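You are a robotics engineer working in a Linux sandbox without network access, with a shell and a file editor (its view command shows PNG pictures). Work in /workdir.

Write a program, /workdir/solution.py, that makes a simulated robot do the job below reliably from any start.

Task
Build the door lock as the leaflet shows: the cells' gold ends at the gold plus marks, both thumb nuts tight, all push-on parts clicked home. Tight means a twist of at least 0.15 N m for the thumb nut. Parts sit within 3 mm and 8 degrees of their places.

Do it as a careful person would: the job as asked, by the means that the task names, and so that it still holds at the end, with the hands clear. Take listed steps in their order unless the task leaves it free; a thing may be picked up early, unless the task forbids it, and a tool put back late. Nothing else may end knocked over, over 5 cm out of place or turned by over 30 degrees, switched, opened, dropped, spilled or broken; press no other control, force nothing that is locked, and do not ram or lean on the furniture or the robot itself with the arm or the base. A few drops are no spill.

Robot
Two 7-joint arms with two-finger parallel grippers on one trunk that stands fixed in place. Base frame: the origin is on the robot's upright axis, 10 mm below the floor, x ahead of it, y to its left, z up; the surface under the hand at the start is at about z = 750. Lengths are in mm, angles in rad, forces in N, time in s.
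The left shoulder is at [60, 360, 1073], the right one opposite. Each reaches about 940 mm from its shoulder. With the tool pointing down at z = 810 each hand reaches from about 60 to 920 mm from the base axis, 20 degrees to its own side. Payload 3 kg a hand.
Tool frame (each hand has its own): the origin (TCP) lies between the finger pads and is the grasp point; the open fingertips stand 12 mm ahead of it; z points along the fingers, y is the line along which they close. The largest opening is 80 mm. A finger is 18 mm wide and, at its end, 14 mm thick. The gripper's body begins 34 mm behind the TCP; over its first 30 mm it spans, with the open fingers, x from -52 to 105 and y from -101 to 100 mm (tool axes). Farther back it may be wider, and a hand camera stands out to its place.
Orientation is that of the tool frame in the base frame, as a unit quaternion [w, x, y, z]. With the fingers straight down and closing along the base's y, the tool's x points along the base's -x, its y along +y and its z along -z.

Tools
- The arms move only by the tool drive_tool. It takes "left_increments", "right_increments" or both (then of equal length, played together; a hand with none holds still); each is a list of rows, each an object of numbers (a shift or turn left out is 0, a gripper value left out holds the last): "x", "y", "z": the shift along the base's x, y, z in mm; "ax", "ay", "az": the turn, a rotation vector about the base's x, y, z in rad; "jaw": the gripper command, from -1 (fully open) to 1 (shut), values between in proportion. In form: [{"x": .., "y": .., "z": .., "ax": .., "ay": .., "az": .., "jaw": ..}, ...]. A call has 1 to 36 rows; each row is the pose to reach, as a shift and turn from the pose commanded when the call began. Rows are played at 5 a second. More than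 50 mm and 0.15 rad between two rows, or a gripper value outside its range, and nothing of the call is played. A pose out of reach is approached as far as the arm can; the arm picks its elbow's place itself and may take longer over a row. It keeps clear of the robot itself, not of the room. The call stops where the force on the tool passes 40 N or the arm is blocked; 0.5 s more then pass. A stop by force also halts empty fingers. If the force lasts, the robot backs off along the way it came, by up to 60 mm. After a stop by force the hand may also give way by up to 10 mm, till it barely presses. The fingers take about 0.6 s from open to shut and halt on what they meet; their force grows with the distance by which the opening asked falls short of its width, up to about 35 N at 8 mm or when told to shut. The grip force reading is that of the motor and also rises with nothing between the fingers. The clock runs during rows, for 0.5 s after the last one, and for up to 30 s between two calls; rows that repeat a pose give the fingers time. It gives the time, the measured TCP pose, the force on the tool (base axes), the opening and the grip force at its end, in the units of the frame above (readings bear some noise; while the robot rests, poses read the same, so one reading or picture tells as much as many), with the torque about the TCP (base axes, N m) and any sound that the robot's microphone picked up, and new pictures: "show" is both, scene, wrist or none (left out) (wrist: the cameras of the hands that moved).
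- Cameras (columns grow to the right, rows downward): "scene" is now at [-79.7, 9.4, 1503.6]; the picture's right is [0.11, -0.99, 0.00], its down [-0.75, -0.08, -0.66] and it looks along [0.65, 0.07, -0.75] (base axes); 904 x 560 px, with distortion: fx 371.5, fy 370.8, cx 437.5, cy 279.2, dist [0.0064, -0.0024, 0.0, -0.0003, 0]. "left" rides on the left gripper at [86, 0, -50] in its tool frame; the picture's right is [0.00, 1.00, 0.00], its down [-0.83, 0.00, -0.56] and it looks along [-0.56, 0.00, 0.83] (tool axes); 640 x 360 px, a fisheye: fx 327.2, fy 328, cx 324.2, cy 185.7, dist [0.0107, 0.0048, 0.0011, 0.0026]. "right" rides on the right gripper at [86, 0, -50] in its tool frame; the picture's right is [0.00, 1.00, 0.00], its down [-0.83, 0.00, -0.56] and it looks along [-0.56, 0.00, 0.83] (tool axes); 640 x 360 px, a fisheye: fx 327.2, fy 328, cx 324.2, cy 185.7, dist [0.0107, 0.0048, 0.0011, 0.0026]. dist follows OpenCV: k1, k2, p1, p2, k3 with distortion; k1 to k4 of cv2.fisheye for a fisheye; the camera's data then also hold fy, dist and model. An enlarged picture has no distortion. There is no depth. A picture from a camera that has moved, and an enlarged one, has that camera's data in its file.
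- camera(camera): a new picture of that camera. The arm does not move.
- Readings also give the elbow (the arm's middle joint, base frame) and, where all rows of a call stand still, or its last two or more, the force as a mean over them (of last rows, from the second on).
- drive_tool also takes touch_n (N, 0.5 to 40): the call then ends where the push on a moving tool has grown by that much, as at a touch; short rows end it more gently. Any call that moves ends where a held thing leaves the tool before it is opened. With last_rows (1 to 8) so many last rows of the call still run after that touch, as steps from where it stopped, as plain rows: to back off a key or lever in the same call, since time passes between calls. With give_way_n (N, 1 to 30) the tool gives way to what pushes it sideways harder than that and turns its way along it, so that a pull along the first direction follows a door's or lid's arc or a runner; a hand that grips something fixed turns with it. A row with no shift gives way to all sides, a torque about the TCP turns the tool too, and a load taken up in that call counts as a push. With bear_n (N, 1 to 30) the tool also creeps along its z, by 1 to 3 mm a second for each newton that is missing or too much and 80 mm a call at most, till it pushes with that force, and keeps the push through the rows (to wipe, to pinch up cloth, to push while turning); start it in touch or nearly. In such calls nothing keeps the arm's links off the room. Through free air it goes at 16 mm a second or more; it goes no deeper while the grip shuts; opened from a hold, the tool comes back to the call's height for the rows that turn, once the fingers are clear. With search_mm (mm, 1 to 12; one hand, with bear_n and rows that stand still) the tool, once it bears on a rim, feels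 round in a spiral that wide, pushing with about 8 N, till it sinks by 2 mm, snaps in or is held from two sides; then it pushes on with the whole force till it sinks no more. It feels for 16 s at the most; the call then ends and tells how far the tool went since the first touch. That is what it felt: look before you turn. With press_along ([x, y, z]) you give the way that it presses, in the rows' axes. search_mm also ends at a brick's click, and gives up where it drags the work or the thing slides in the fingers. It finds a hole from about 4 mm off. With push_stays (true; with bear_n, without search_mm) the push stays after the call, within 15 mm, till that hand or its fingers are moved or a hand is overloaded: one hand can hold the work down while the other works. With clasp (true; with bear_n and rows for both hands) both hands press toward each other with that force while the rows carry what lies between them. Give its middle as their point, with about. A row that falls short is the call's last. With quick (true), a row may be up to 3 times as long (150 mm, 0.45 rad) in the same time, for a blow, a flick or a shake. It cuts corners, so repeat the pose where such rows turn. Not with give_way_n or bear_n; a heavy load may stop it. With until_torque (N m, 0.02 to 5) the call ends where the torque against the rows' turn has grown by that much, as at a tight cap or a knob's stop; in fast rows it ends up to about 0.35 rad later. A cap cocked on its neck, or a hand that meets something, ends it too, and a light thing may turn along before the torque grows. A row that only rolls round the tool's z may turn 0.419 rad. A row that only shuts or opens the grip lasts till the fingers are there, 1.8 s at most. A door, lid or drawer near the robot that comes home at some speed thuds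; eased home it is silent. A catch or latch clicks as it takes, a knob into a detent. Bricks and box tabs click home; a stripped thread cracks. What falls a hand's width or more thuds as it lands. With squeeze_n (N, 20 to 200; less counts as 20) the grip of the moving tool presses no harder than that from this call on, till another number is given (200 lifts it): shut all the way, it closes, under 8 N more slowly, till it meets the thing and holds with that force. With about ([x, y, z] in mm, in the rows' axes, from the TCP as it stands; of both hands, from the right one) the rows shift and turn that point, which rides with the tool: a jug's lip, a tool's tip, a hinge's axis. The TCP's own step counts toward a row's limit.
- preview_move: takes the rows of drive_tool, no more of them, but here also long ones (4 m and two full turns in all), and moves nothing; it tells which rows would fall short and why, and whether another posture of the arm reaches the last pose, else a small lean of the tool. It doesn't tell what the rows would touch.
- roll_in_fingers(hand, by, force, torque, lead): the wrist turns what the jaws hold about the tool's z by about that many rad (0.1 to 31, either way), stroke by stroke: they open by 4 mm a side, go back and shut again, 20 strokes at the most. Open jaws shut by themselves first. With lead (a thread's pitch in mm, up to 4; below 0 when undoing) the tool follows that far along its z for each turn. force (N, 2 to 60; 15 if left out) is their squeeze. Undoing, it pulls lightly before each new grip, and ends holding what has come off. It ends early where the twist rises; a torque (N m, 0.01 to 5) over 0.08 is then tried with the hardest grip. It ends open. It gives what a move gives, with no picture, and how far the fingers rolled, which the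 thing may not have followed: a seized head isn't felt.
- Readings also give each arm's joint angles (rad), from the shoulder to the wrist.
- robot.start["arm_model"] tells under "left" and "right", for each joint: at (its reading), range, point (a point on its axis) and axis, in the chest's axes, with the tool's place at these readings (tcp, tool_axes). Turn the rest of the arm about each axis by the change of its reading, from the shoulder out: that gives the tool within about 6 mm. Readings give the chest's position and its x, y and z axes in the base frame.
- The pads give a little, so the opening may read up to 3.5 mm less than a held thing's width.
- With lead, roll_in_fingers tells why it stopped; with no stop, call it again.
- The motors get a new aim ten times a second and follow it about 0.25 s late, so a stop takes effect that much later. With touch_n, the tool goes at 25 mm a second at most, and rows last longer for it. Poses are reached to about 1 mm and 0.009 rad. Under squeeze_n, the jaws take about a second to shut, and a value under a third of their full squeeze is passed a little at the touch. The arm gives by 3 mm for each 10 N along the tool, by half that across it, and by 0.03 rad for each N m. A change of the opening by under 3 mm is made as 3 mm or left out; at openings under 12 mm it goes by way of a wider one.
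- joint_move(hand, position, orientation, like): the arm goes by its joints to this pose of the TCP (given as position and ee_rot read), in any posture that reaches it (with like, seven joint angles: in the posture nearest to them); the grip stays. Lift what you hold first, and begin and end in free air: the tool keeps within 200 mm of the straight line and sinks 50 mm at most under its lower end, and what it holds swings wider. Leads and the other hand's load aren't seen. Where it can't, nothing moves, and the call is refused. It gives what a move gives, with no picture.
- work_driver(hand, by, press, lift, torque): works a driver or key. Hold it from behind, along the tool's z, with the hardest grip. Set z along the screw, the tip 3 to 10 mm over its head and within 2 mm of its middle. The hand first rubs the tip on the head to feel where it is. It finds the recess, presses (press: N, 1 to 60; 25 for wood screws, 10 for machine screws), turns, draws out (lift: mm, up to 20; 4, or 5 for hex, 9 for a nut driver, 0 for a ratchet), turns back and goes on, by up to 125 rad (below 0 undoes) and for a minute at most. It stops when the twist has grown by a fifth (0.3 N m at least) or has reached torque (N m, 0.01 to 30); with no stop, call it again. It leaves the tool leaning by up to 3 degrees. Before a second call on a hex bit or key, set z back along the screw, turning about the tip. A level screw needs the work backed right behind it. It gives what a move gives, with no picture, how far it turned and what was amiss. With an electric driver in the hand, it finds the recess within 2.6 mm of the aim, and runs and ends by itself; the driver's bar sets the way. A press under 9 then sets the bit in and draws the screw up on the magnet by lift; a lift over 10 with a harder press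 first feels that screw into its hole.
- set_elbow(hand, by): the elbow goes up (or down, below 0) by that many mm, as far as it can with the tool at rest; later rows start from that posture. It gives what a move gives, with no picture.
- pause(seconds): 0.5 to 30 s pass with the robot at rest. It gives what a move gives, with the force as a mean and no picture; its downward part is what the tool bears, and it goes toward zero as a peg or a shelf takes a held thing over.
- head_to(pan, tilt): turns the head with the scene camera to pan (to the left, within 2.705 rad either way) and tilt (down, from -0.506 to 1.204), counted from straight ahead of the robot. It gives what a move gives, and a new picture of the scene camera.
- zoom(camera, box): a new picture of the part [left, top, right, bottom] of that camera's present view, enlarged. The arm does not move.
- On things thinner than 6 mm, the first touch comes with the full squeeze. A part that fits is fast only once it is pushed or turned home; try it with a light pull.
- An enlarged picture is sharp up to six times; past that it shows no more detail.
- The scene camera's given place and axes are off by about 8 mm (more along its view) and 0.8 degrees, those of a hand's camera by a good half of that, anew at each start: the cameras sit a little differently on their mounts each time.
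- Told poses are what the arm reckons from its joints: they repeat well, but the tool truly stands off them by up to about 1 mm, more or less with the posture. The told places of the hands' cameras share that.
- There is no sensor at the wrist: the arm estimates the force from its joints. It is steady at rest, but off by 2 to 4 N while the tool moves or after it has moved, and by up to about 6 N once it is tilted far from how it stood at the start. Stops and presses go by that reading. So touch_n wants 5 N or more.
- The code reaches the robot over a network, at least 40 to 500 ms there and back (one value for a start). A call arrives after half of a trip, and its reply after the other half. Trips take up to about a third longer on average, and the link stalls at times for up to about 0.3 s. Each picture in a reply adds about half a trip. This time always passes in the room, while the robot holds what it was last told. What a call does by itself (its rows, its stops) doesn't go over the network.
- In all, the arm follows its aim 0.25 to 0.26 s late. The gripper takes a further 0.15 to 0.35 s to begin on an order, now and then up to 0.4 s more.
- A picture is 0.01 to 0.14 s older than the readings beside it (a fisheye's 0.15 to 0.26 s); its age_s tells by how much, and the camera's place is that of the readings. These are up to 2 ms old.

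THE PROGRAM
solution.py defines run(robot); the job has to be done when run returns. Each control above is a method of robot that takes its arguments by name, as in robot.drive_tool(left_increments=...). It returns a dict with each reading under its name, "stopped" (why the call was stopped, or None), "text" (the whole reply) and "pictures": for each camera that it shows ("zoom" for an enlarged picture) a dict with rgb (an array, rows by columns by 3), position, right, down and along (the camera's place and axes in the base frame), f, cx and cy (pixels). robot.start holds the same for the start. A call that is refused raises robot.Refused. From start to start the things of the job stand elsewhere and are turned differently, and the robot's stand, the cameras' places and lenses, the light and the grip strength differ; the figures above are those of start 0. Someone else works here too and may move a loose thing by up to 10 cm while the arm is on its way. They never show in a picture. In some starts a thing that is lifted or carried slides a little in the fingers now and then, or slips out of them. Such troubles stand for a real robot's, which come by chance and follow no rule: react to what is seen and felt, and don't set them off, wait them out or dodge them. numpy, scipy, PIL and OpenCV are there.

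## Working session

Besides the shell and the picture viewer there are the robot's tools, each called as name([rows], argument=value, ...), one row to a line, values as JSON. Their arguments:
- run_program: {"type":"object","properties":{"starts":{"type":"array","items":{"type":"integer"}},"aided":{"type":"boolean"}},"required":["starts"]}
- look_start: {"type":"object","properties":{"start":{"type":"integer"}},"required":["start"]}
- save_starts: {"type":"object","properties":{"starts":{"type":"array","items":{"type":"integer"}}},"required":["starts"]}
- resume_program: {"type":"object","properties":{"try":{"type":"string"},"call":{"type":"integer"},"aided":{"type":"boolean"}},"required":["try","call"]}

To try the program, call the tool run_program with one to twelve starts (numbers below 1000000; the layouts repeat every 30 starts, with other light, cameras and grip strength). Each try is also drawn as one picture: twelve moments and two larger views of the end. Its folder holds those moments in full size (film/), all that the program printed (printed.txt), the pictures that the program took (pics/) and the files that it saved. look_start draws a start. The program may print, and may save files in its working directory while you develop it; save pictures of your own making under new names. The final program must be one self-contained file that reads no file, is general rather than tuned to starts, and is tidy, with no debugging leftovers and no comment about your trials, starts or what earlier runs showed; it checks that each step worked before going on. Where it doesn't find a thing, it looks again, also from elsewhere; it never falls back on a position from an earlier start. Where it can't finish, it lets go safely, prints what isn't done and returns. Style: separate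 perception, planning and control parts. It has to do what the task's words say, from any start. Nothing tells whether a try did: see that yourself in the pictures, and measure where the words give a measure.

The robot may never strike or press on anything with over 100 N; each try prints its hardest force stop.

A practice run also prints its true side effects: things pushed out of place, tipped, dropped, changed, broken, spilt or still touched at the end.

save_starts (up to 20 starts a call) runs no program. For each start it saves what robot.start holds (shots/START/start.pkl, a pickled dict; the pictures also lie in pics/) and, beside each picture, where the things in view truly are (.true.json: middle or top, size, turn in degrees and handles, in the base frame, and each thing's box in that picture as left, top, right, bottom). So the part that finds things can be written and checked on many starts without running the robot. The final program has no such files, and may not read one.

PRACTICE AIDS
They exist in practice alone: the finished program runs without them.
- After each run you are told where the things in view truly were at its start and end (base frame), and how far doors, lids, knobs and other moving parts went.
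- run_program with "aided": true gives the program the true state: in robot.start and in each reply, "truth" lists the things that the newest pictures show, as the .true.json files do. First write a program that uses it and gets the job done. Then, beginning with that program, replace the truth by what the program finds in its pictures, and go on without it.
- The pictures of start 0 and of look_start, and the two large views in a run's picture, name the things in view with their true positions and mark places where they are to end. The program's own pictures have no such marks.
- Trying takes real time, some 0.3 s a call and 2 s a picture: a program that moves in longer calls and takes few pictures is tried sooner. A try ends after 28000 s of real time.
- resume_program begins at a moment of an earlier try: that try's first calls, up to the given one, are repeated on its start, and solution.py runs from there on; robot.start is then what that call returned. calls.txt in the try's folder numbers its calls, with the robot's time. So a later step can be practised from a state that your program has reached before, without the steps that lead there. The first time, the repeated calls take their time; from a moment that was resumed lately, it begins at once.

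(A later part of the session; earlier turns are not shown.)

```bash
cd /workdir && cat src/h_reach.py
```

```text
# =====================================================================================
# Planning
# =====================================================================================

class Reach:
    """The tool poses that an arm can take, and paths that keep within them."""
    UPPER_ARM, FOREARM, WRIST_OFFSET, HAND_LENGTH = 326.6, 392.8, 88.0, 207.0
    FOREARM_BEND = 0.211        # between the forearm's axis and the line from the elbow to the wrist
    EASY_DISTANCE = 560.0       # of the hand from the shoulder, seen from above
    TWIST_RANGE = 2.72          # of the last joint, either way from its middle

    def __init__(self, side):
        self.shoulder = np.array([60.0, 360.0 * side, 1073.0])
        self.middle_twist = -0.785 * side

    def coordinates(self, tool):
        """Distance and azimuth from the shoulder, height, twist of the last joint, and lean sideways and inward."""
        x, y, _ = tool[:3, 3] - self.shoulder
        azimuth = np.arctan2(y, x)
        twist = wrap(heading_of(tool) - azimuth - self.middle_twist)
        return np.r_[np.hypot(x, y), azimuth, tool[2, 3], twist, turn(-Z * azimuth) @ lean_of(tool)]

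    def tool_at(self, coordinates):
        distance, azimuth, height, twist = coordinates[:4]
        x, y, _ = self.shoulder + distance * direction(azimuth)
        return tool_pose((x, y, height), azimuth + self.middle_twist + twist, turn(Z * azimuth) @ coordinates[4:])

    def azimuth(self, point):
        return np.arctan2(point[1] - self.shoulder[1], point[0] - self.shoulder[0])

    def twisted(self, point, twist):
        """The upright tool at the point, with the last joint so far from its middle."""
        return tool_pose(point, self.azimuth(point) + self.middle_twist + twist)

    def path(self, start, end, step=40.0):
        """Poses from start to end, swinging round the shoulder."""
        first, last = self.coordinates(start), self.coordinates(end)
        change = last - first
        length = norm([change[0], change[1] * max(first[0], last[0]), change[2]])
        angle = abs(change[1] + change[3]) + norm(change[4:])
        count = int(max(length / step, angle / 0.14) - 0.001) + 1
        return [self.tool_at(first + change * (k + 1) / count) for k in range(count)]

    def distance(self, points):
        return np.linalg.norm((points - self.shoulder)[..., :2], axis=-1)

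    def spans(self, points, spare=0.0):
        """Which of these points on the table the upright hand gets to."""
        return np.abs(self.distance(points) - self.EASY_DISTANCE) < 220 - spare

    def allows(self, tool, spare=0.0):
        axis = tool[:3, 2]
        flange = tool[:3, 3] - self.HAND_LENGTH * axis - self.shoulder
        wrist = flange - self.WRIST_OFFSET * unit(flange - (flange @ axis) * axis)
        stretch = norm(wrist)
        if not 235 + spare < stretch < 717 - spare:
            return False
        fold = np.arccos((self.FOREARM ** 2 + stretch ** 2 - self.UPPER_ARM ** 2) / (2 * self.FOREARM * stretch))
        wrist_bend = np.arccos(wrist @ axis / stretch) - fold - self.FOREARM_BEND
        twist, sideways = np.abs(self.coordinates(tool)[3:5])
        return min(wrist_bend + 0.5, 1.95 - wrist_bend, 0.62 - sideways, self.TWIST_RANGE - twist - 0.8 * sideways) > spare / 100


@lru_cache
def hand_points(opening):
    """Points on the hand's surface, in the tool's frame."""
    points = []
    for z in (FINGERTIP, 8, 3, -3, -10, -18, -26):
        thickness, half_width = 14.2 + 0.27 * (FINGERTIP - z), 8.8 + 0.04 * (FINGERTIP - z)
        ys = opening / 2 + np.linspace(0, thickness, 6)
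        points += grid(np.linspace(-half_width, half_width, 7), np.r_[ys, -ys], z)
    for x0, x1, half_width, zs in ((-32, 32, 101, (-34, -70, -105)), (40, 105, 25, (-36, -80)),
                                   (-52, -40, 30, (-58, -100)), (-55, 55, 55, (-130, -260))):
        for z in zs:
            points += grid(np.linspace(x0, x1, 6), np.linspace(-half_width, half_width, half_width // 6), z)
    return np.array(points)


class Floorplan:
    """The table from above: how far each place is from the nearest thing or edge, and how high things stand near it."""
    PITCH, CORNER, SIZE = 4.0, (100, -800), (400, 230)

    def __init__(self, table_rim, bodies):
        free, heights = hull_mask(self._cells(table_rim), self.SIZE), np.full(self.SIZE, table_rim[0, 2], np.float32)
        for body in bodies:
            covered = hull_mask(self._cells(body.corners), self.SIZE)
            free &= ~covered
            heights[covered] = np.maximum(heights[covered], body.corners[:, 2].max())
        self.room = cv2.distanceTransform(np.pad(np.uint8(free)[1:-1, 1:-1], 1), cv2.DIST_L2, 5) * self.PITCH
        self.heights = cv2.dilate(heights, np.ones((9, 9)))

    def _cells(self, points):
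        return (points[..., :2] - self.CORNER) / self.PITCH

    def _read(self, layer, points):
        cells = np.clip(np.round(self._cells(points)).astype(int), 0, np.subtract(self.SIZE[::-1], 1))
        return layer[cells[..., 1], cells[..., 0]]

    def room_at(self, points):
        return self._read(self.room, points)

    def gap_under(self, points):
        return np.min(points[:, 2] - self._read(self.heights, points))


TAKING_GAPS, LEAVING_GAP = (14, 6), 6       # by how much the fingers are wider than the part
HOVER = 55                                  # the height from which a hand looks at what it is to take
LEANS = (0, 0.25, -0.25, 0.45, -0.44, 0.7, 0.94)


@dataclass(eq=False)
class Grip:
    pose: np.ndarray        # of the tool, in the part's frame
    width: float            # 0 where the shut fingertips only bear on the part
    weakness: float = 0.0
    gap: float = 0.0

    @property
    def opening(self):
        return min(self.width + self.gap, 80)

    def variants(self):
        return [replace(self, weakness=self.weakness + 1.9 * k, gap=gap) for k, gap in enumerate(TAKING_GAPS)]


def grips_of(part, leans=(0.0,)):
    """The usual ways to take an upright part, the hand leaning by these angles about the line along which it closes."""
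    kind, scale, grips = part.kind, part.body.scale, []
    count = 24 if kind.width == kind.length else 4
    for hold, k, lean, rise in product(kind.holds, range(count), leans, kind.rises):
        width = (kind.length if k % 2 else kind.width) * scale
        height = (kind.tips + rise) * scale + 5 * np.cos(lean) + PAD_HALF_WIDTH * abs(np.sin(lean))
        pivot = tool_pose((*np.multiply(hold, scale), height), FULL_TURN * k / count)
        if width:
            grips += Grip(nudged(pivot, np.r_[0, 0, 0, Y * lean]) @ pose(Z * (5 - FINGERTIP)), width, 0.9 * rise).variants()
    return grips


def closing_lines(body):
    """The nearly level directions along which two opposite faces of the body can be pressed."""
    axes = (body.pose @ body.shape.frame)[:3, :3].T
    if not body.shape.boxes:
        level = unit(np.cross(axes[2], Z + 1e-3 * X))
        axes = [axes[2], *(turn(axes[2] * angle) @ level for angle in np.arange(12) * HALF_TURN / 12)]
    return [way * axis for axis in axes for way in (1, -1) if abs(axis[2]) < 0.6]


def pinch(skin, x, z):
    """How pads at x and z close on these points, all in the tool's axes: their middle, width and hold. None if they slip."""
    between = skin[(np.abs(skin[:, 0] - x) < PAD_HALF_WIDTH) & (skin[:, 2] < z + FINGERTIP)] - (x, 0, z)
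    if len(between) < 8:
        return None
    low, high = between[:, 1].min(), between[:, 1].max()
    first, second = (between[np.abs(between[:, 1] - side) < 0.2].mean(axis=0) for side in (low, high))
    across, _, along = (first + second) / 2
    hold = min(PAD_HALF_WIDTH - abs(across), FINGERTIP - along, along + 5)
    if 6 < high - low < 76 and hold > 1.2 and norm((first - second)[::2]) < 2.5:
        return (low + high) / 2, high - low, hold - 0.05 * abs(x + across)


def pinches(body, level):
    """The ways to take a body, however it lies, that keep the hand off the table."""
    grips, points = [], body.skin - body.middle
    for line, lean in product(closing_lines(body), LEANS):
        down = unit(line * line[2] - Z)
        rotation = np.c_[np.cross(line, down), line, down] @ turn(Y * lean)
        skin, hand = points @ rotation, np.min(hand_points(20) @ rotation[2])
        for x in stations(skin[:, 0].min(), skin[:, 0].max(), max(2.0, body.radius / 12)):
            column = skin[np.abs(skin[:, 0] - x) < PAD_HALF_WIDTH]
            for z in column[:, 2].min() - FINGERTIP + np.arange(3, 22, 1.5):
                if (body.middle + rotation @ (x, 0, z))[2] + hand > level + 0.8 and (closed := pinch(column, x, z)):
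                    y, width, hold = closed
                    tool = pose(body.middle + rotation @ (x, y, z), rotation)
                    grips += Grip(inverse(body.pose) @ tool, width, 10 / max(hold, 0.5) + 4 * abs(line[2])).variants()
    return grips


def ways_to_right(body, grip):
    """How the body in this grip can be set on the table with the hand leaning otherwise, as (cost, rotation) pairs."""
    for lean in LEANS:
        tool = pose(rotation=DOWN @ turn(Y * lean))
        resting = body.at(tool @ inverse(grip.pose))
        tilt, tilt_before = tilt_of(resting.pose), tilt_of(body.pose)
        if tilt < max(0.25, tilt_before - 1.35):
            gap = np.min(hand_points(20) @ tool[2, :3]) - resting.bottom
            if gap > 0.3:
                top_heavy = resting.skin[:, 2].mean() - resting.bottom
                yield 12 * tilt + 2 / (gap + 0.5) + top_heavy, resting.pose[:3, :3] @ body.pose[:3, :3].T


def touches(body, way, heading):
    """The ways to bear on the body's top with the shut fingertips, so as to draw it along way."""
    skin = body.skin
    for ahead, lean, twist in product((0, 25, 45), (0, 0.25, 0.45, 0.7), (0, HALF_TURN, 1.2, -1.2, 2.3, -2.3)):
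        point = np.r_[body.middle[:2], skin[:, 2].max() + 12] + ahead * way
        if np.linalg.norm((skin - point)[:, :2], axis=1).min() < 3:
            tool = tool_pose(point, heading + twist, lean * direction(heading - np.pi / 2)) @ pose(-Z * FINGERTIP)
            for _ in range(6):
                tool = shifted(tool, Z * (2 - body.distance(apply(tool, hand_points(0)))))
            yield Grip(inverse(body.pose) @ tool, 0.0, 4 * lean * abs(np.sin(twist)) - ahead / 50)


@dataclass
class Move:
    """One arm takes a part with one grip to a goal: its seat, or else a place on the table."""
    reach: Reach
    part: Part
    grip: Grip
    goal: np.ndarray
    cost: float
    seat: Seat = None

    @property
    def hides_lock(self):
        """Whether the part, once in the hand, leaves too little of its seat in sight."""
        return self.seat is not None and self.part.kind in COVERS


def cheapest(moves, among=None):
    return min(islice(filter(None, moves), among), key=lambda move: move.cost, default=None)


class Planner:
    def __init__(self, scene, reaches):
        self.scene, self.reaches = scene, reaches
        self.strains = {}

    def clearances(self, tool, opening, bodies):
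        points = apply(tool, hand_points(round(opening)))
        near = [body for body in bodies if norm((body.middle - tool[:3, 3])[:2]) < body.radius + 220]
        return np.array([min(points[:, 2].min() - self.scene.level + 1, FAR)] + [body.distance(points) for body in near])

    def strain(self, reach, tool, opening, bodies):
        """How awkward a pose of the hand is: infinite where the arm falls short or the hand would hit something."""
        key = reach, round(opening), len(bodies), np.round(tool * 100).astype(int).tobytes()
        if key not in self.strains:
            self.strains[key] = np.inf
            if reach.allows(tool, spare=5) and (gaps := self.clearances(tool, opening, bodies)).min() > 0.3:
                distance, _, _, twist, *lean = reach.coordinates(tool)
                self.strains[key] = (np.sum(4 / (gaps + 0.5) - 4 / (gaps.max() + 0.5)) + (twist / 3) ** 4 + 2 * norm(lean) +
                                     ((distance - reach.EASY_DISTANCE) / 300) ** 2 + (not reach.allows(tool, spare=20)))
        return self.strains[key]

    def discounted(self, part, grips):
        """The grips, each taken as weaker for every time that one much like it has been tried in vain."""
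        def failures(grip):
            misses = [offset(tool, part.body.pose @ grip.pose) for tool in self.scene.tried]
            return sum(norm(miss[:3]) < 4 and norm(miss[3:]) < 0.2 for miss in misses)

        return [replace(grip, weakness=grip.weakness + 3 * failures(grip)) for grip in grips]

    def takes(self, part, grips):
        """The easiest few of the arms and grips with which the part can be taken, as (cost, reach, grip)."""
        def shuts_freely(grip):
            others = [body for body in here if body is not part.body]
            return self.clearances(part.body.pose @ grip.pose, grip.width, others).min() > 0.2

        here, found = self.scene.around(part), []
        for reach in self.reaches:
            for _, alike in groupby(sorted(grips, key=lambda grip: grip.weakness), lambda grip: round(grip.weakness)):
                costs = [(grip.weakness + self.strain(reach, part.body.pose @ grip.pose, grip.opening, here), reach, grip)
                         for grip in alike]
                costs = sorted((take for take in costs if take[0] < np.inf), key=lambda take: take[0])
                found += islice((take for take in costs if shuts_freely(take[2])), 8)
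                if sum(take[1] is reach for take in found) >= 24:
                    break
        return found

    def best_move(self, part, takes, goals, seat=None):
        """The easiest move of the part by one of the takes to one of the goals, or None."""
        there, moves = self.scene.bodies(but=part), []
        for (taking, reach, grip), goal in product(takes, goals):
            leaving = self.strain(reach, goal @ grip.pose, min(grip.opening, grip.width + LEAVING_GAP), there)
            if leaving < np.inf:
                roll = reach.coordinates(goal @ grip.pose)[3] - reach.coordinates(part.body.pose @ grip.pose)[3]
                moves.append(Move(reach, part, grip, goal, taking + leaving + 0.1 * abs(roll), seat))
        return cheapest(moves)

    def places(self, part, body, room):
        """Poses for the part's body, tilted as it is, on the bare table. Near ones with that much room come first."""
        floorplan = Floorplan(self.scene.table_rim, self.scene.bodies(but=part))
        footing = np.r_[body.middle[:2], body.bottom]
        points = np.array(grid(range(280, 760, 20), range(-600, 601, 20), self.scene.level))
        points = points[np.any([reach.spans(points, 40) for reach in self.reaches], axis=0)]
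        yaws, footprint = wrap(np.arange(12) * FULL_TURN / 12), body.lattice() - footing
        rooms = np.array([floorplan.room_at(points[:, None] + footprint @ turn(Z * yaw).T).min(axis=1) for yaw in yaws])
        costs = np.linalg.norm(points - footing, axis=1) + body.radius * np.abs(yaws)[:, None]
        costs += 12 * np.maximum(room - rooms, 0)
        ranked = [(k, i) for k, i in zip(*np.unravel_index(costs.argsort(axis=None), costs.shape)) if rooms[k, i] > room / 3]
        return [flat_pose(*points[i], yaws[k]) @ shifted(body.pose, -footing) for k, i in ranked]

    def some_places(self, part, body, count):
        """A selection of the places that thins out toward the worse ones."""
        places = self.places(part, body, 60)
        return [places[i] for i in np.unique(np.linspace(0, 1, count, endpoint=False) ** 2.5 * len(places) // 1).astype(int)[:len(places)]]

    def seating_move(self, part, seat):
        repeat = seat.kind.repeat or FULL_TURN / 24
        place = seat.pose_in(self.scene.lock.body)
        goals = [place @ flat_pose(0, 0, seat.short, k * repeat) for k in range(round(FULL_TURN / repeat))]
        return self.best_move(part, self.takes(part, self.discounted(part, grips_of(part))), goals, seat)

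    def righting_move(self, part):
        """A move that sets a tilted part on the table upright, or else about a quarter turn nearer to that."""
        def move_for(cost, rotation, grip):
            if takes := self.takes(part, [replace(grip, weakness=cost)]):
                places = self.some_places(part, part.body.turned(rotation), 600)
                return cheapest((self.best_move(part, takes, [place]) for place in places), among=30)

        grips = self.discounted(part, pinches(part.body, self.scene.level))
        ways = [(cost + grip.weakness, rotation, grip) for grip in grips for cost, rotation in ways_to_right(part.body, grip)]
        return cheapest((move_for(*way) for way in sorted(ways, key=lambda way: way[0])), among=3)

    def ways_to_take(self, part):
        if part.body.is_upright and part.kind.width:
            usual = self.takes(part, self.discounted(part, grips_of(part, LEANS[:-1])))
            if usual or part is self.scene.lock:
                return usual
        return self.takes(part, self.discounted(part, pinches(part.body, self.scene.level)))

    def table_move(self, part, places):
        """A move of the part to the first of the places that it can be taken to, or None."""
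        if takes := self.ways_to_take(part):
            return cheapest((self.best_move(part, takes, [place]) for place in islice(places, 200)), among=1)

    def supposing(self, part, place, plan):
        """What plan gives for the part if it were at the place."""
        body, part.body = part.body, part.body.at(place)
        outcome, part.body = plan(part), body
        return outcome

    def dragging_moves(self, part):
        """The moves that draw a part which cannot be gripped to where it can."""
        body, others = part.body, [body for body in self.scene.around(part) if body is not part.body]
        heading = min(self.reaches, key=lambda reach: reach.distance(body.middle)).azimuth(body.middle)
        skin = body.skin[::5] - 1.2 * unit(body.skin[::5] - body.middle)
        inward = heading + HALF_TURN + np.array([0, 0.6, -0.6, 1.2, -1.2])
        along_lock = yaw_of(self.scene.lock.body.pose) + np.arange(4) * np.pi / 2
        for length, way in product((70, 35, 15), map(direction, [*inward, *along_lock])):
            swept = np.vstack([skin + way * part_way for part_way in stations(0, length, 2)])
            if all(other.distance(swept) > np.clip(other.distance(skin) - 1, 0, 4) for other in others):
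                goal = shifted(body.pose, way * length)
                move = self.best_move(part, self.takes(part, list(touches(body, way, heading))), [goal])
                if move and self.supposing(part, goal, self.ways_to_take):
                    yield move

    def next_move(self, part, seat):
        """The move that takes the part to its seat, or else a step nearer to that."""
        def direct(part):
            return self.seating_move(part, seat) if part.body.is_upright else self.righting_move(part)

        def promises(move):
            return self.supposing(part, part.body.at(move.goal).levelled().resting_on(self.scene.level).pose, direct)

        def detour():
            takes = self.ways_to_take(part)
            places = self.some_places(part, part.body, 200 if part.body.is_upright else 30)
            return next(filter(promises, filter(None, (self.best_move(part, takes, [place]) for place in places))), None)

        def untried_drag():
            return next(islice(cycle(self.dragging_moves(part)), len(self.scene.tried), None), None)

        return direct(part) or detour() or untried_drag()

    def lock_move(self):
        """A move of the lock to where both arms can work on it, or failing that one of them; None if it is there."""
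        lock = self.scene.lock
        for enough in (all, any):
            def suits(place, spare=20):
                seats = lock.body.at(place).to_world([seat.place[:3] for seat in self.scene.seats])
                sweep = (seats[:, None] + ring(100 + spare, 20, 16)).reshape(-1, 3)
                return (enough(reach.spans(seats, spare).all() for reach in self.reaches) and
                        all(wall.distance(sweep) >= FAR for wall in self.scene.leaflet))

            if suits(lock.body.pose, spare=0):
                return None
            if move := self.table_move(lock, filter(suits, self.places(lock, lock.body, 45))):
                return move

    def aside(self, reach, part, held, grip):
        """The tool's pose at a place on the table where the part can be put down as it is held, or None."""
        tools = (place @ grip.pose for place in self.some_places(part, held, 600))
        return next((tool for tool in tools if self.strain(reach, shifted(tool, Z * 3), grip.opening, self.scene.bodies()) < np.inf), None)

    def pose_over(self, point):
        """The arm that gets its shut fingertips to the point most easily, and the pose for that."""
        options = [(reach, reach.twisted(point + Z * (FINGERTIP + 1), twist)) for reach in self.reaches for twist in np.arange(-6, 7) / 4]
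        return min(options, key=lambda option: self.strain(*option, 0, self.scene.bodies()))

    def viewpoint(self, reach, point, height, headings=None):
        """The easiest pose from which the hand looks at the point from that height, with its strain."""
        azimuth = reach.azimuth(point)
        headings = azimuth + np.array([0, -0.8, 0.8]) if headings is None else headings
        tools = [tool_pose(point, heading, lean * direction(azimuth - np.pi / 2)) @ pose((0.675 * height - 52, 0, -height))
                 for heading in headings for lean in (0, 0.2, 0.4, 0.6)]
        return min(((self.strain(reach, tool, 80, self.scene.bodies()), tool) for tool in tools), key=lambda pair: pair[0])

    def views_round(self, point, height):
        """An arm, and up to three poses from which its hand looks at the point from different sides."""
        options = {}
        for reach in self.reaches:
            middle = reach.azimuth(point) + reach.middle_twist
            options[reach] = [self.viewpoint(reach, point, height, middle + side + np.array([0, -0.5, 0.5])) for side in (-1.9, 0, 1.9)]
        reach = min(options, key=lambda reach: sum(min(strain, 20) for strain, _ in options[reach]))
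        return reach, [tool for strain, tool in options[reach] if strain < np.inf]

    def route(self, reach, start, end, margin, step, load=()):
        """Poses from above start to above end. Hand and load keep off the leaflet, and by margin above all else."""
        floorplan = Floorplan(self.scene.table_rim, [body for body in self.scene.bodies() if body not in self.scene.leaflet])
        options, outline = [], np.vstack([hand_points(50), *load])
        for limit in (1000, 740, 680, 620, 560, 500):
            drawn_in = [reach.tool_at(np.r_[min(where[0], limit), where[1:]]) for where in map(reach.coordinates, (start, end))]
            track = [tool for a, b in zip([start, *drawn_in], [*drawn_in, end]) for tool in reach.path(a, b, step)]
            lifts = np.array([margin - floorplan.gap_under(apply(tool, outline)) for tool in track])
            slope = 0.8 * step * np.abs(np.subtract.outer(range(len(track)), range(len(track))))
            track = [shifted(tool, Z * lift) for tool, lift in zip(track, np.max(lifts - slope, axis=1, initial=0))]
            faults = sum((not reach.allows(tool)) + 5 * np.sum(FAR - self.clearances(tool, 80, self.scene.leaflet)[1:])
                         for tool in track)
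            options.append((faults, track))
            if not faults:
                break
        return min(options, key=lambda option: option[0])[1]
```

View /tmp/a.png

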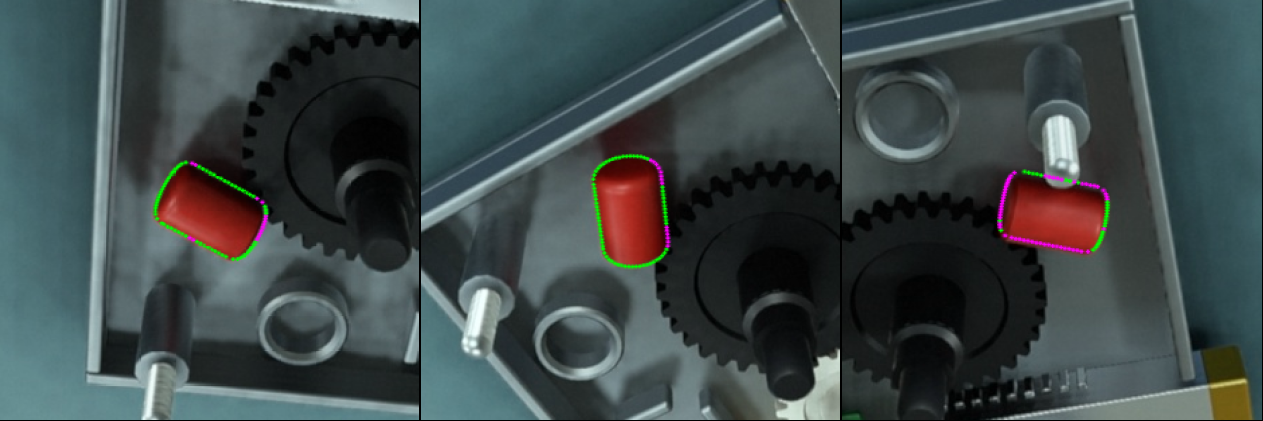

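```bash
cd /workdir && for f in runs/0{36,39,40,41}_start*/trace.txt; do awk -v f=$(basename $(dirname $f)) '/ over /{s=""} /( over | lower | feel |passed its)/{t=$0; sub(/^#[0-9]+ [0-9]+s +/,"",t); sub(/\[.the (left|right) tool went.*/,"",t); if (t ~ /passed/) {match(t,/at [0-9]+ N/); t="!!" substr(t,RSTART,RLENGTH)}; s=s " | " t} /sunk sensor/{print f, s}' $f; done | tr -s ' ' | cut -c1-260
```

```text
036_start134 | over [0.6 0.5 8. ] | lower 11.0 True [ 0.1 -0.1 1.6] [-1.6 -2.4 1.7]
036_start135 | over [-0.3 -0.5 7.5] | lower 10.5 True [-0.2 -0.1 1.9] [-1.4 -2. 0.6]
036_start136 | over [-0.5 0.3 7.8] | lower 10.8 True [-0.2 0.4 1.9] [-0.1 -1.9 0.7]
036_start137 | over [-0.2 0.7 7.8] | lower 10.8 True [ 0.4 -0.1 1.7] [-0.3 0.3 2.3]
036_start138 | over [-0.5 -0.2 7.3] | lower 10.3 True [-0.2 0.1 4.3] [ 1. -1.4 -0.4] | feel 0 None [-3.6 1.5 1.7] [-0.7 -1.3 0.2] | lower 4.7 True [-3.5 1.6 1.7] [ 0.1 -1.1 -1.3]
036_start151 | over [0.2 0.3 7.5] | lower 10.5 True [ 0.6 -0.7 2.4] [ 1.1 -0.3 2.7]
036_start152 | over [-0. 0. 7.7] | lower 10.7 True [ 0.2 -0.4 0.6] [-1.4 1.9 0.4]
036_start156 | over [-0.2 0.7 8.1] | lower 11.1 True [-0.2 -0. 2.8] [-0.7 0.5 0.4]
036_start157 | over [-0. 0.3 7.8] | lower 10.8 True [0.5 0.2 1.6] [-0.4 -0.8 0.3]
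036_start158 | over [-1.1 0.1 8.3] | lower 11.3 True [-0. -0.3 4.8] [-1. 0.2 -2.1] | feel 0 None [-0.2 0.7 1.5] [ 0.7 -0.9 -1.1] | lower 4.5 True [-0.1 0.7 1.5] [ 0.6 -1. -1. ]
036_start160 | over [-0.3 0.8 8.5] | lower 11.5 True [-0. 0.4 3.2] [-0.4 0.5 -0.5] | !!at 50 N | feel 0 None [-0.3 0.2 2.2] [-2.9 0.3 0.7] [] | lower 5.2 True [-0.4 -0.1 2.3] [-1.6 -0.3 -1.1]
036_start161 | over [-0.5 -0.2 8.5] | lower 11.5 True [-0.7 -0.2 4.7] [ 0.3 -0.3 1. ] | feel 0 None [-1.2 0.8 1.6] [-0.5 -0.6 1.4] | lower 4.6 True [-1.2 0.9 1.6] [-0.1 -0.6 0.8]
039_start150 | over [-0.3 -0.4 7.2] | lower 10.2 True [ 0.3 -0.8 2.2] [-0.6 2.2 0.8]
039_start153 | over [-0.7 -0.3 7.6] | lower 10.6 True [ 0.4 -0.4 1. ] [-0.8 0.3 0.1]
039_start154 | over [ 0.1 -0.4 7.9] | lower 10.9 True [0.1 0.1 2.1] [ 2. -0.2 0.6]
039_start155 | over [0.1 0.1 8.4] | lower 11.4 True [ 0.4 -0.4 1.3] [-1.3 1.2 1.9]
039_start156 | over [0.1 0.2 8.5] | lower 11.5 True [-0. 0.3 2.8] [0.3 0.6 0.2]
039_start159 | over [0.1 0.6 8.1] | lower 11.1 True [ 0.6 -0.1 3.7] [-2.2 -0.9 0.8] | feel 0 None [-0.3 0.5 1.6] [-10.1 -9.4 6.8] | lower 4.6 True [-0.4 0.5 1.6] [-2.1 -2.3 0.6]
039_start169 | over [ 0.4 -0.2 7.5] | lower 10.5 True [ 0.7 -0.5 2.7] [-1.6 0.9 1.1]
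039_start170 | over [0.5 0.4 8.1] | lower 11.1 True [-0.1 -0.5 1.3] [-0.6 0.8 -0.9]
039_start171 | over [-0.1 0.2 8. ] | lower 11.0 True [ 0.5 -0.3 1.8] [-0.3 -1. 1.5]
039_start172 | over [ 0.5 -1. 7.5] | lower 10.5 True [ 0.5 -0.1 2.8] [-1.3 -0.1 0.5]
039_start173 | over [ 0.7 -0.3 8.3] | lower 11.3 True [ 0.6 -0.7 1.1] [0.1 3.1 0.6]
039_start174 | over [-0. -0. 8.4] | lower 11.4 True [0.3 0.5 1. ] [-1.3 0.6 2.2]
040_start42 | over [-0.1 0.6 8.2] | lower 11.2 True [0.6 0.3 3.2] [-0.1 0. 0.8] | feel 0 None [-0.9 -1.1 3.4] [-0.3 -0.3 2.1] | lower 6.4 True [-0.1 -0.9 3.4] [-0.3 0. 0.2] | feel 0 None [-1.6 -2.3 3.7] [-0.4 -1.4 2.2] | lower 6.7 True [-1.7 -2.4 3.7] [ 0.2 -1
040_start42 | over [ 0.5 -0.3 8.2] | lower 11.2 True [0.5 0.3 3.4] [ 0.3 -0.3 -0.4] | feel 0 None [-0.1 -0.6 3.4] [-2.5 0.1 8.7] | lower 6.4 True [-0.3 -0.8 3.4] [-0.5 -0.4 -0.3] | feel 0 None [-0.9 0.5 3.3] [ 1.1 -2.7 1.7] | lower 6.3 True [-1.8 1.2 3.3] [ 0.
040_start42 | over [0.3 0.2 7.2] | lower 10.2 True [-0.1 -0. 1.9] [-0.6 2. 0.8]
040_start43 | over [-0.2 0. 7.8] | lower 10.8 True [ 0.2 -0.5 1.6] [0. 0.5 0.9]
040_start45 | over [-0.6 -0.5 7.8] | lower 10.8 True [-0. -0.3 1.6] [-0.1 -1.2 1.5]
040_start47 | over [-0.5 0.3 7.2] | lower 10.2 True [-0.2 0.3 2. ] [-1.8 -1.2 1.8]
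040_start48 | over [-0.1 0.4 7.8] | lower 10.8 True [-0.6 -0.1 1.3] [ 0.6 3.4 -0.3]
040_start50 | over [-0.4 0.3 7.8] | lower 10.8 True [0.1 0.1 1.1] [ 0.7 -0.5 1.3]
040_start55 | over [-0.3 0.2 8.8] | lower 11.8 True [-0.2 -0.1 2.1] [-1.2 0.9 1.4]
040_start56 | over [-0.1 -1.1 7.9] | lower 10.9 True [ 0. -1. 3.4] [-0.9 2.9 1.2] | feel 0 None [-1.5 0.5 -0.5] [-3.4 2.7 1.4] | lower 2.5 False [-1.5 0.5 -0.5] [-3.7 3.7 5.5]
040_start58 | over [ 0.4 -0. 8.2] | lower 11.2 True [ 0.4 -0.4 3.3] [-0.5 1.2 2.1] | feel 0 None [-6.3 -2.8 2.1] [ 8.3 -3.5 5.6] | lower 5.1 True [-6.1 -2.8 2.1] [0.3 0.8 2.4]
040_start59 | over [-0.2 -0.6 8.5] | lower 11.5 True [ 0.5 -0.1 0.5] [-0.8 0.4 -0.9]
041_start181 | over [-0.3 0.2 7.1] | lower 10.1 True [ 0.2 -0.1 1.4] [0.6 0. 0.4]
041_start182 | over [-0.1 -0.5 7.8] | lower 10.8 True [ 0.2 -0.3 1.3] [-2. -0.3 0.8]
041_start183 | over [-0.5 -0.3 8.6] | lower 11.6 True [ 0.2 -0.5 1.2] [-1.4 0.8 1.1]
041_start184 | over [0.3 0.3 7.9] | lower 10.9 True [ 0.5 -0.6 1.3] [ 0.5 -1.2 3.8]
041_start185 | over [0.2 0.2 8. ] | lower 11.0 True [ 0.6 -0.5 1.2] [1.1 2.3 1.5]
041_start186 | over [-0.2 0.1 7.7] | lower 10.7 True [-0.5 -0.3 1.6] [-0.5 1.2 0.8]
041_start187 | over [0.3 0.3 8.2] | lower 11.2 True [0.2 0.1 4.5] [ 0.1 -1.4 0.5] | !!at 84 N | feel 0 None [-0.2 0.2 2.5] [-1.3 -1.6 -0.1] | lower 5.5 False [-0.1 0.1 2.3] [-7.1 -2.1 22.9]
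041_start188 | over [ 0.3 -0.8 8.5] | lower 11.5 True [-0.4 -0.9 4.9] [-1.5 0.1 -0.4] | feel 0 None [-1.9 0. 1.6] [-0.8 -0.4 -1.4] | lower 4.6 False [-1.5 -0.1 1.4] [-3.2 0.6 4.4]
041_start189 | over [ 0.2 -0.3 8.1] | lower 11.1 True [ 0.1 -0.5 2.2] [-0.9 0.4 2.1]
041_start190 | over [ 0.2 -0.3 7.5] | lower 10.5 True [ 0.3 -0.4 3.9] [ 0.8 -1.1 1.3] | feel 0 None [-0.6 0.9 1.3] [ 1.6 -2.6 1.2] | lower 4.3 False [-0.1 0.4 1.2] [-5.3 3.4 19.9]
041_start191 | over [-0.1 0.9 8.5] | lower 11.5 True [0.6 0.4 1.1] [-1.4 -1.5 1.4]
```

```bash
cd /workdir && cat dev/fuzz.py; sed -n 1,200p dev/lib.py | head -80; for f in runs/0{36,39,40,41}_start*/trace.txt; do awk -v f=$(basename $(dirname $f)) '/ over /{s=""} /( lower | feel |passed its)/{t=$0; sub(/^#[0-9]+ [0-9]+s +/,"",t); if (t ~ /passed/) {match(t,/at [0-9]+ N/); t="!!" substr(t,RSTART,RLENGTH)} else {split(t,a,"]"); n=split(a[1],b," "); t=b[1] " " b[n]}; s=s " | " t} /sunk /{print $4 $5, f, s}' $f; done | grep feel | grep -v ^sensor | sort | cut -c1-200
```

```text
"""offline: drop parts (own models) with a physics library and see whether the planner gets them to their seats. fuzz.py first last [seats]"""
import sys; sys.path.insert(0,'/workdir/dev')
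from lib import *
import mujoco
def q(R): return ' '.join(map(str,np.roll(Rotation.from_matrix(R).as_quat(),1)))
def v(p): return ' '.join(str(x/100) for x in p)
def geoms(shape,P,s):
    if isinstance(shape,Group): return ''.join(geoms(m,P,s) for m in shape.members)
    F=shape.frame.copy(); F[:3,3]*=s; F=P@F; out=''
    for lo,hi,r in shape.boxes: out+=f'<geom type="box" pos="{v(apply(F,(lo+hi)/2*s))}" size="{v((hi-lo)/2*s)}" quat="{q(F[:3,:3])}"/>'
    gear=any(shape.rods is k.shape.rods for k in (YELLOW_GEAR,WHITE_GEAR,BLACK_GEAR))
    for k,(x,y,r,z0,z1,_) in enumerate(shape.rods): out+=f'<geom type="cylinder" pos="{v(apply(F,np.array((x,y,(z0+z1)/2))*s))}" size="{v(((r+2.5*(gear and k==0))*s,(z1-z0)/2*s))}" quat="{q(F[:3,:3])}"/>'
    if shape.boxes is CASE.shape.boxes:
        for x,y,r in ((-64.1,-42.2,7.5),(41.9,32.6,11.7)):
            for a in np.arange(12)*np.pi/6: out+=f'<geom type="box" pos="{v(apply(F,(np.array((x,y,6.4))+r*direction(a))*s))}" size="{v(np.array((1,r*.27,2.2))*s)}" quat="{q(F[:3,:3]@turn(Z*a))}"/>'
    return out
def settle(S,part,body,vel=np.zeros(6)):
    st=''.join(geoms(b.shape,b.pose,b.scale) for b in S.bodies(but=part) if norm(b.middle-body.middle)<b.radius+200 and b not in S.clutter+S.leaflet)
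    m=mujoco.MjModel.from_xml_string(f'''<mujoco><option timestep="0.0005" gravity="0 0 -98"/><default><geom condim="6" friction="0.6 0.01 0.004" solref="0.003 0.5"/></default><worldbody><geom type="plane" pos="0 0 {S.level/100}" size="20 20 1"/>{st}
      <body pos="{v(body.position)}" quat="{q(body.pose[:3,:3])}"><freejoint/>{geoms(body.shape,np.eye(4),body.scale)}</body></worldbody></mujoco>''')
    d=mujoco.MjData(m); d.qvel[:]=vel; mujoco.mj_step(m,d,3000)
    return body.at(pose(d.qpos[:3]*100,Rotation.from_quat(np.roll(d.qpos[3:7],-1)).as_matrix()))
RUNS=[r.split('/')[-1] for r in sorted(glob.glob('/workdir/runs/03[69]_*'))]
@lru_cache(None)
def first_states(run):
    out={}
    for f in states(run):
        D=pickle.load(open(f,'rb'))
        if len(D['parts'])==20-D['seat'] and len(D['filled'])==D['seat']: out.setdefault(D['seat'],f)
    return out
def case(seed,seats=range(19)):
    rng=np.random.default_rng(seed); k=seats[seed%len(seats)]
    while not {k,1}<=set(F:=first_states(RUNS[rng.integers(len(RUNS))])): pass
    S,D=load_state(F[k]); seat=S.seats[k]
    if k==0: S.lock.body=S.lock.body.at(load_state(F[1])[0].lock.body.pose)
    part=S.parts_for(seat)[0]; lock=S.lock.body; goal=seat.pose_in(lock)[:3,3]
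    way=unit((part.body.middle-goal)*(1,1,0)); p=goal+way*rng.uniform(0,130)+np.r_[rng.normal(0,8,2),0]
    b=part.body.at(pose(p,turn(Z*rng.uniform(0,7))@turn(Y*rng.normal(0,.15))))
    b=b.resting_on(lock.corners[:,2].max()+10+.2*b.radius)
    b=settle(S,part,b,np.r_[-way*rng.uniform(0,1.1),rng.normal(0,2,3)])
    return S,seat,part,b
def play(S,seat,part,b,say=print):
    S.loose.remove(part); steps=[]
    for n in range(8):
        b=part.kind.alike(b,part.body.pose) if part.kind is CELL else b
        part=Part(part.kind,b.levelled() if b.is_upright else b); S.loose.append(part); S.stray=part; S.adopt(seat)
        if seat in S.filled: return 'ok',steps+['adopted']
        t=time.time(); m=Planner(S,[Reach(1),Reach(-1)]).next_move(part,seat); t=time.time()-t
        where=S.lock.body.to_own(b.middle).round().astype(int); info=f'{where} t{tilt_of(b.pose):.1f}'
        if m is None: return 'NONE',steps+[f'{info} {t:.0f}s']
        steps.append(f"{info} {'seat' if m.seat else 'drag' if not m.grip.width else 'set'} c{m.cost:.0f} {t:.0f}s")
        if m.seat: return 'ok',steps
        if not m.grip.width and b.bottom>S.level+2: return 'DRAG',steps
        S.tried.append(part.body.pose@m.grip.pose); b=settle(S,part,part.body.at(shifted(m.goal,Z*.3))); S.loose.remove(part)
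    return 'LOOP',steps
if __name__=='__main__':
    seeds=range(int(sys.argv[1]),int(sys.argv[2])) if ',' not in sys.argv[1] else map(int,sys.argv[1].strip(',').split(','))
    for seed in seeds:
        S,seat,part,b=case(seed); r,steps=play(S,seat,part,b); print(seed,part.kind.name,r,' | '.join(steps),flush=True)
import sys,pickle,copy,glob,json,time,os
exec(''.join(open(f).read() for f in sorted(glob.glob('/workdir/src/[a-y]_*.py'))))
np.set_printoptions(precision=3,suppress=True,linewidth=170)
def overlay(view,body,reach=0.3,up=1):
    im=cv2.resize(view.rgb,None,fx=up,fy=up,interpolation=cv2.INTER_CUBIC).copy()
    m=match_edges(view,body,reach); px=view.project(body.to_world(m.own)); ms=m.misses(body)
    for p,w,e,s in zip(px,m.weights,ms,m.pixel_size):
        c=(0,255,0) if w>0.1 and abs(e)<max(0.3,1.2*s) else (255,0,255)
        cv2.circle(im,tuple(np.round(((p+0.5)*up-0.5)*16).astype(int)),14,c,-1,cv2.LINE_AA,4)
    return im
_m=open('/workdir/dev/meas.py').read(); exec(_m[_m.index('def save'):_m.index('def refine')])
KN={k.name:k for k in list(globals().values()) if isinstance(k,Kind)}
def lock_shape(filled):
    s=Scene(); s.seats=leaflet_seats([1,-1,1,-1]); s.filled={s.seats[k]:y for k,y in filled.items()}; return s.lock_kind().shape
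def load_fit(path):
    D=pickle.load(open(path,'rb'))
    def shp(n,w=0): return lock_shape(D['filled']) if n=='lock' else fingers_shape(w) if n=='?' else KN[n].shape
    V=[View(dict(p,rgb=cv2.imdecode(p['rgb'],1)),Camera(m,w),[Body(shp(n,o),P,s) for n,P,s,o in B]) for p,m,w,B in D['views']]
    return V,Body(shp(D['name']),D['start'],D['scale']),Body(shp(D['name']),D['end'],D['scale']),D
def refit(build,P,sets,reaches=(1.2,0.8,0.5,0.4,0.3,0.3),ps=1.0,gs=(1,1,.5,.004,.004,.02)):
    """sets = [(views, body)]; fits shape parameters P (dict) + a pose per set"""
    keys=list(P); n=len(keys); x=np.zeros(n+6*len(sets)); sp=np.r_[[ps]*n,gs*len(sets)]
    @lru_cache(64)
    def shp(t): return build(**{k:P[k]+d for k,d in zip(keys,t)})
    def bods(x): return [Body(shp(tuple(x[:n])),nudged(b.pose,x[n+6*i:][:6]),b.scale) for i,(_,b) in enumerate(sets)]
    for r in reaches:
        M=[(i,match_edges(v,b,r)) for i,((V,_),b) in enumerate(zip(sets,bods(x))) for v in V]; N=len(bods(x)[0].shape.edges)
        def f(x):
            B=bods(x)
            if len(B[0].shape.edges)!=N: B=[Body(bods(x0)[0].shape,b.pose,b.scale) for b in B]
            return np.concatenate([replace(m,own=B[i].shape.outline(B[i].to_own(m.view.eye))[0][m.rows]).misses(B[i]) for i,m in M])
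        x0=x; x=robust_step(f,np.concatenate([m.weights for _,m in M]),r,x,sp)
    print({k:round(float(P[k]+d),2) for k,d in zip(keys,x)},[round(float(support([match_edges(v,b,.3) for v in V],b)),2) for (V,_),b in zip(sets,bods(x))])
    return bods(x)
def load_pic(path):
    J=json.load(open(path[:-4]+'.json')); J['rgb']=cv2.imread(path)[...,::-1].copy(); return J
def load_state(path):
    D=pickle.load(open(path,'rb')); S=Scene(); S.level,S.scale,S.table_rim,S.seats=D['level'],D['scale'],D['rim'],leaflet_seats([1,-1,1,-1])
    P=[Part(KN[n],Body(KN[n].shape,p,S.scale)) for n,p in D['parts'] if n in KN]; S.lock,S.loose=P[0],P[1:]
    B=[Body(Shape().box(*np.c_[b[0][0],b[0][1]].ravel(),show=''),p) for b,p in D['boxes']]; S.leaflet,S.clutter=B[:1],B[1:]
    S.filled={S.seats[k]:y for k,y in D['filled'].items()}; S._remodel()
    return S,D
def states(run): return sorted(glob.glob(f'/workdir/runs/{run}/state/*.pkl'),key=lambda f:int(f.split('/')[-1][:-4]))
def overviews(run):
    fs=sorted(glob.glob(f'/workdir/runs/{run}/pics/*_zoom.png'),key=lambda f:int(f.split('/')[-1].split('_')[0]))
    fs=[f for f in fs if json.load(open(f[:-4]+'.json'))['position'][2]>1400]
    return [fs[k:k+8] for k in range(0,len(fs),8)]
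def first_scene(run):
    """the first state, surveyed anew with the present code"""
    S,D=load_state(states(run)[0]); lock=S.lock.body; v=View(stitch([load_pic(f) for f in overviews(run)[0]]),Camera(*D['head'])); S.take_in(v); S.lock.body=S.lock.body.at(lock.pose); return S,v
@lru_cache(None)
def _index(run): return {(round(J['cx'],1),round(J['cy'],1),round(J['position'][2])):f[:-5]+'.png' for f in glob.glob(run+'/pics/*_zoom.json') for J in [json.load(open(f))]}
def load_fit_png(path):
    V,a,b,D=load_fit(path); I=_index(path.split('/fits/')[0]); K=np.array(list(I))
    def png(v): return list(I.values())[np.abs(K-(*v.centre,v.told[2,3])).sum(1).argmin()]
    return [View(dict(v.picture,rgb=cv2.imread(png(v))[...,::-1].copy()),v.camera,v.blockers) for v in V],a,b,D
def load_hunt(f):
    r,s,n=f.split('/'); V,a,b,D=load_fit(glob.glob(f'/workdir/runs/{r}_start{s}/fits/*{n}*hunt.pkl')[0])
    K=[Body(lock_shape(D['filled']) if n=='lock' else KN[n].shape,p,D['scale']) for n,p in D['known']]
    return Hunt(V,Part(KN[D['name']],a),K,D['level']),D['point'],b
batterycover 036_start156  | lower 5.8 | feel 1. | lower 1.
batterycover 039_start170  | lower 4.6 | feel 2.3 | lower 2.3
blackgear 041_start183  | lower 9.8 | feel 0.2 | lower 0.2
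blackgear 041_start187  | lower 12.7 | feel 0.6 | lower 0.6
buttonTrue 039_start154  | lower 4.1 | feel 1.7 | lower 1.6
buttonTrue 039_start174  | lower 4. | feel 1.8 | lower 1.7
buttonTrue 040_start42  | lower 3.3 | feel 1.8 | lower 1.8
buttonTrue 040_start59  | lower 4.5 | feel 2.1 | lower 2.2
buttonTrue 041_start182  | lower 4.5 | feel 2.2 | lower 2.1
buttonTrue 041_start186  | lower 3.4 | feel 1.9 | lower 1.9
buzzerTrue 036_start160  | lower 3.3 | feel 1. | lower 1.
cellTrue 036_start157  | lower 12.5 | feel 8.3 | lower 8.5
circuitboard 041_start185  | lower 5.4 | feel -0.2 | lower -0.1
deadboltTrue 036_start157  | lower 12.8 | feel 0.9 | lower 0.9
deadboltTrue 040_start47  | lower 10.9 | feel -0.7 | lower -0.7
deadboltTrue 041_start186  | lower 12.5 | feel 1.5 | lower 1.
gearcover 040_start50  | lower 3.1 | feel 2.7 | lower 2.6 | feel 2.2 | lower 2.1
gearcover 041_start190  | lower 3.1 | feel 1.5 | lower 1.5
knobTrue 039_start170  | lower 8.6 | feel 1.2 | lower 1.2
motorTrue 040_start48  | lower 6.4 | feel 2.6 | lower 2.5
motorTrue 041_start184  | lower 6.4 | feel 1.8 | lower 1.8
relayTrue 039_start159  | lower 6.2 | feel 2. | lower 1.9
relayTrue 040_start56  | lower 5.7 | feel 1.6 | lower 1.6
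thumbnut 036_start135  | lower 7.2 | feel 3.9 | lower 3.9
thumbnut 036_start136  | lower 7.3 | feel 2.8 | lower 2.8
thumbnut 036_start138  | lower 8.7 | feel 4.1 | lower 4.1
thumbnut 036_start151  | lower 7.9 | feel 3.4 | lower 3.4
thumbnut 036_start157  | lower 8. | feel 4.8 | lower 4.8
thumbnut 039_start154  | lower 9.6 | feel 4.7 | lower 4.7
thumbnut 040_start47  | lower 7.7 | feel 4.5 | lower 4.6
thumbnut 040_start48  | lower 8.4 | feel 4.1 | lower 4.1
thumbnut 040_start55  | lower 9.9 | feel 4.8 | lower 4.8
thumbnut 040_start56  | lower 7.1 | feel 4.1 | lower 4.1
thumbnut 041_start181  | lower 7.7 | feel 3.3 | lower 3.3
thumbnut 041_start185  | lower 9.2 | feel 5.5 | lower 5.5
thumbnut 041_start187  | lower 10.2 | feel 5.8 | lower 5.8
thumbnut 041_start189  | lower 9.1 | feel 5. | lower 5.
```

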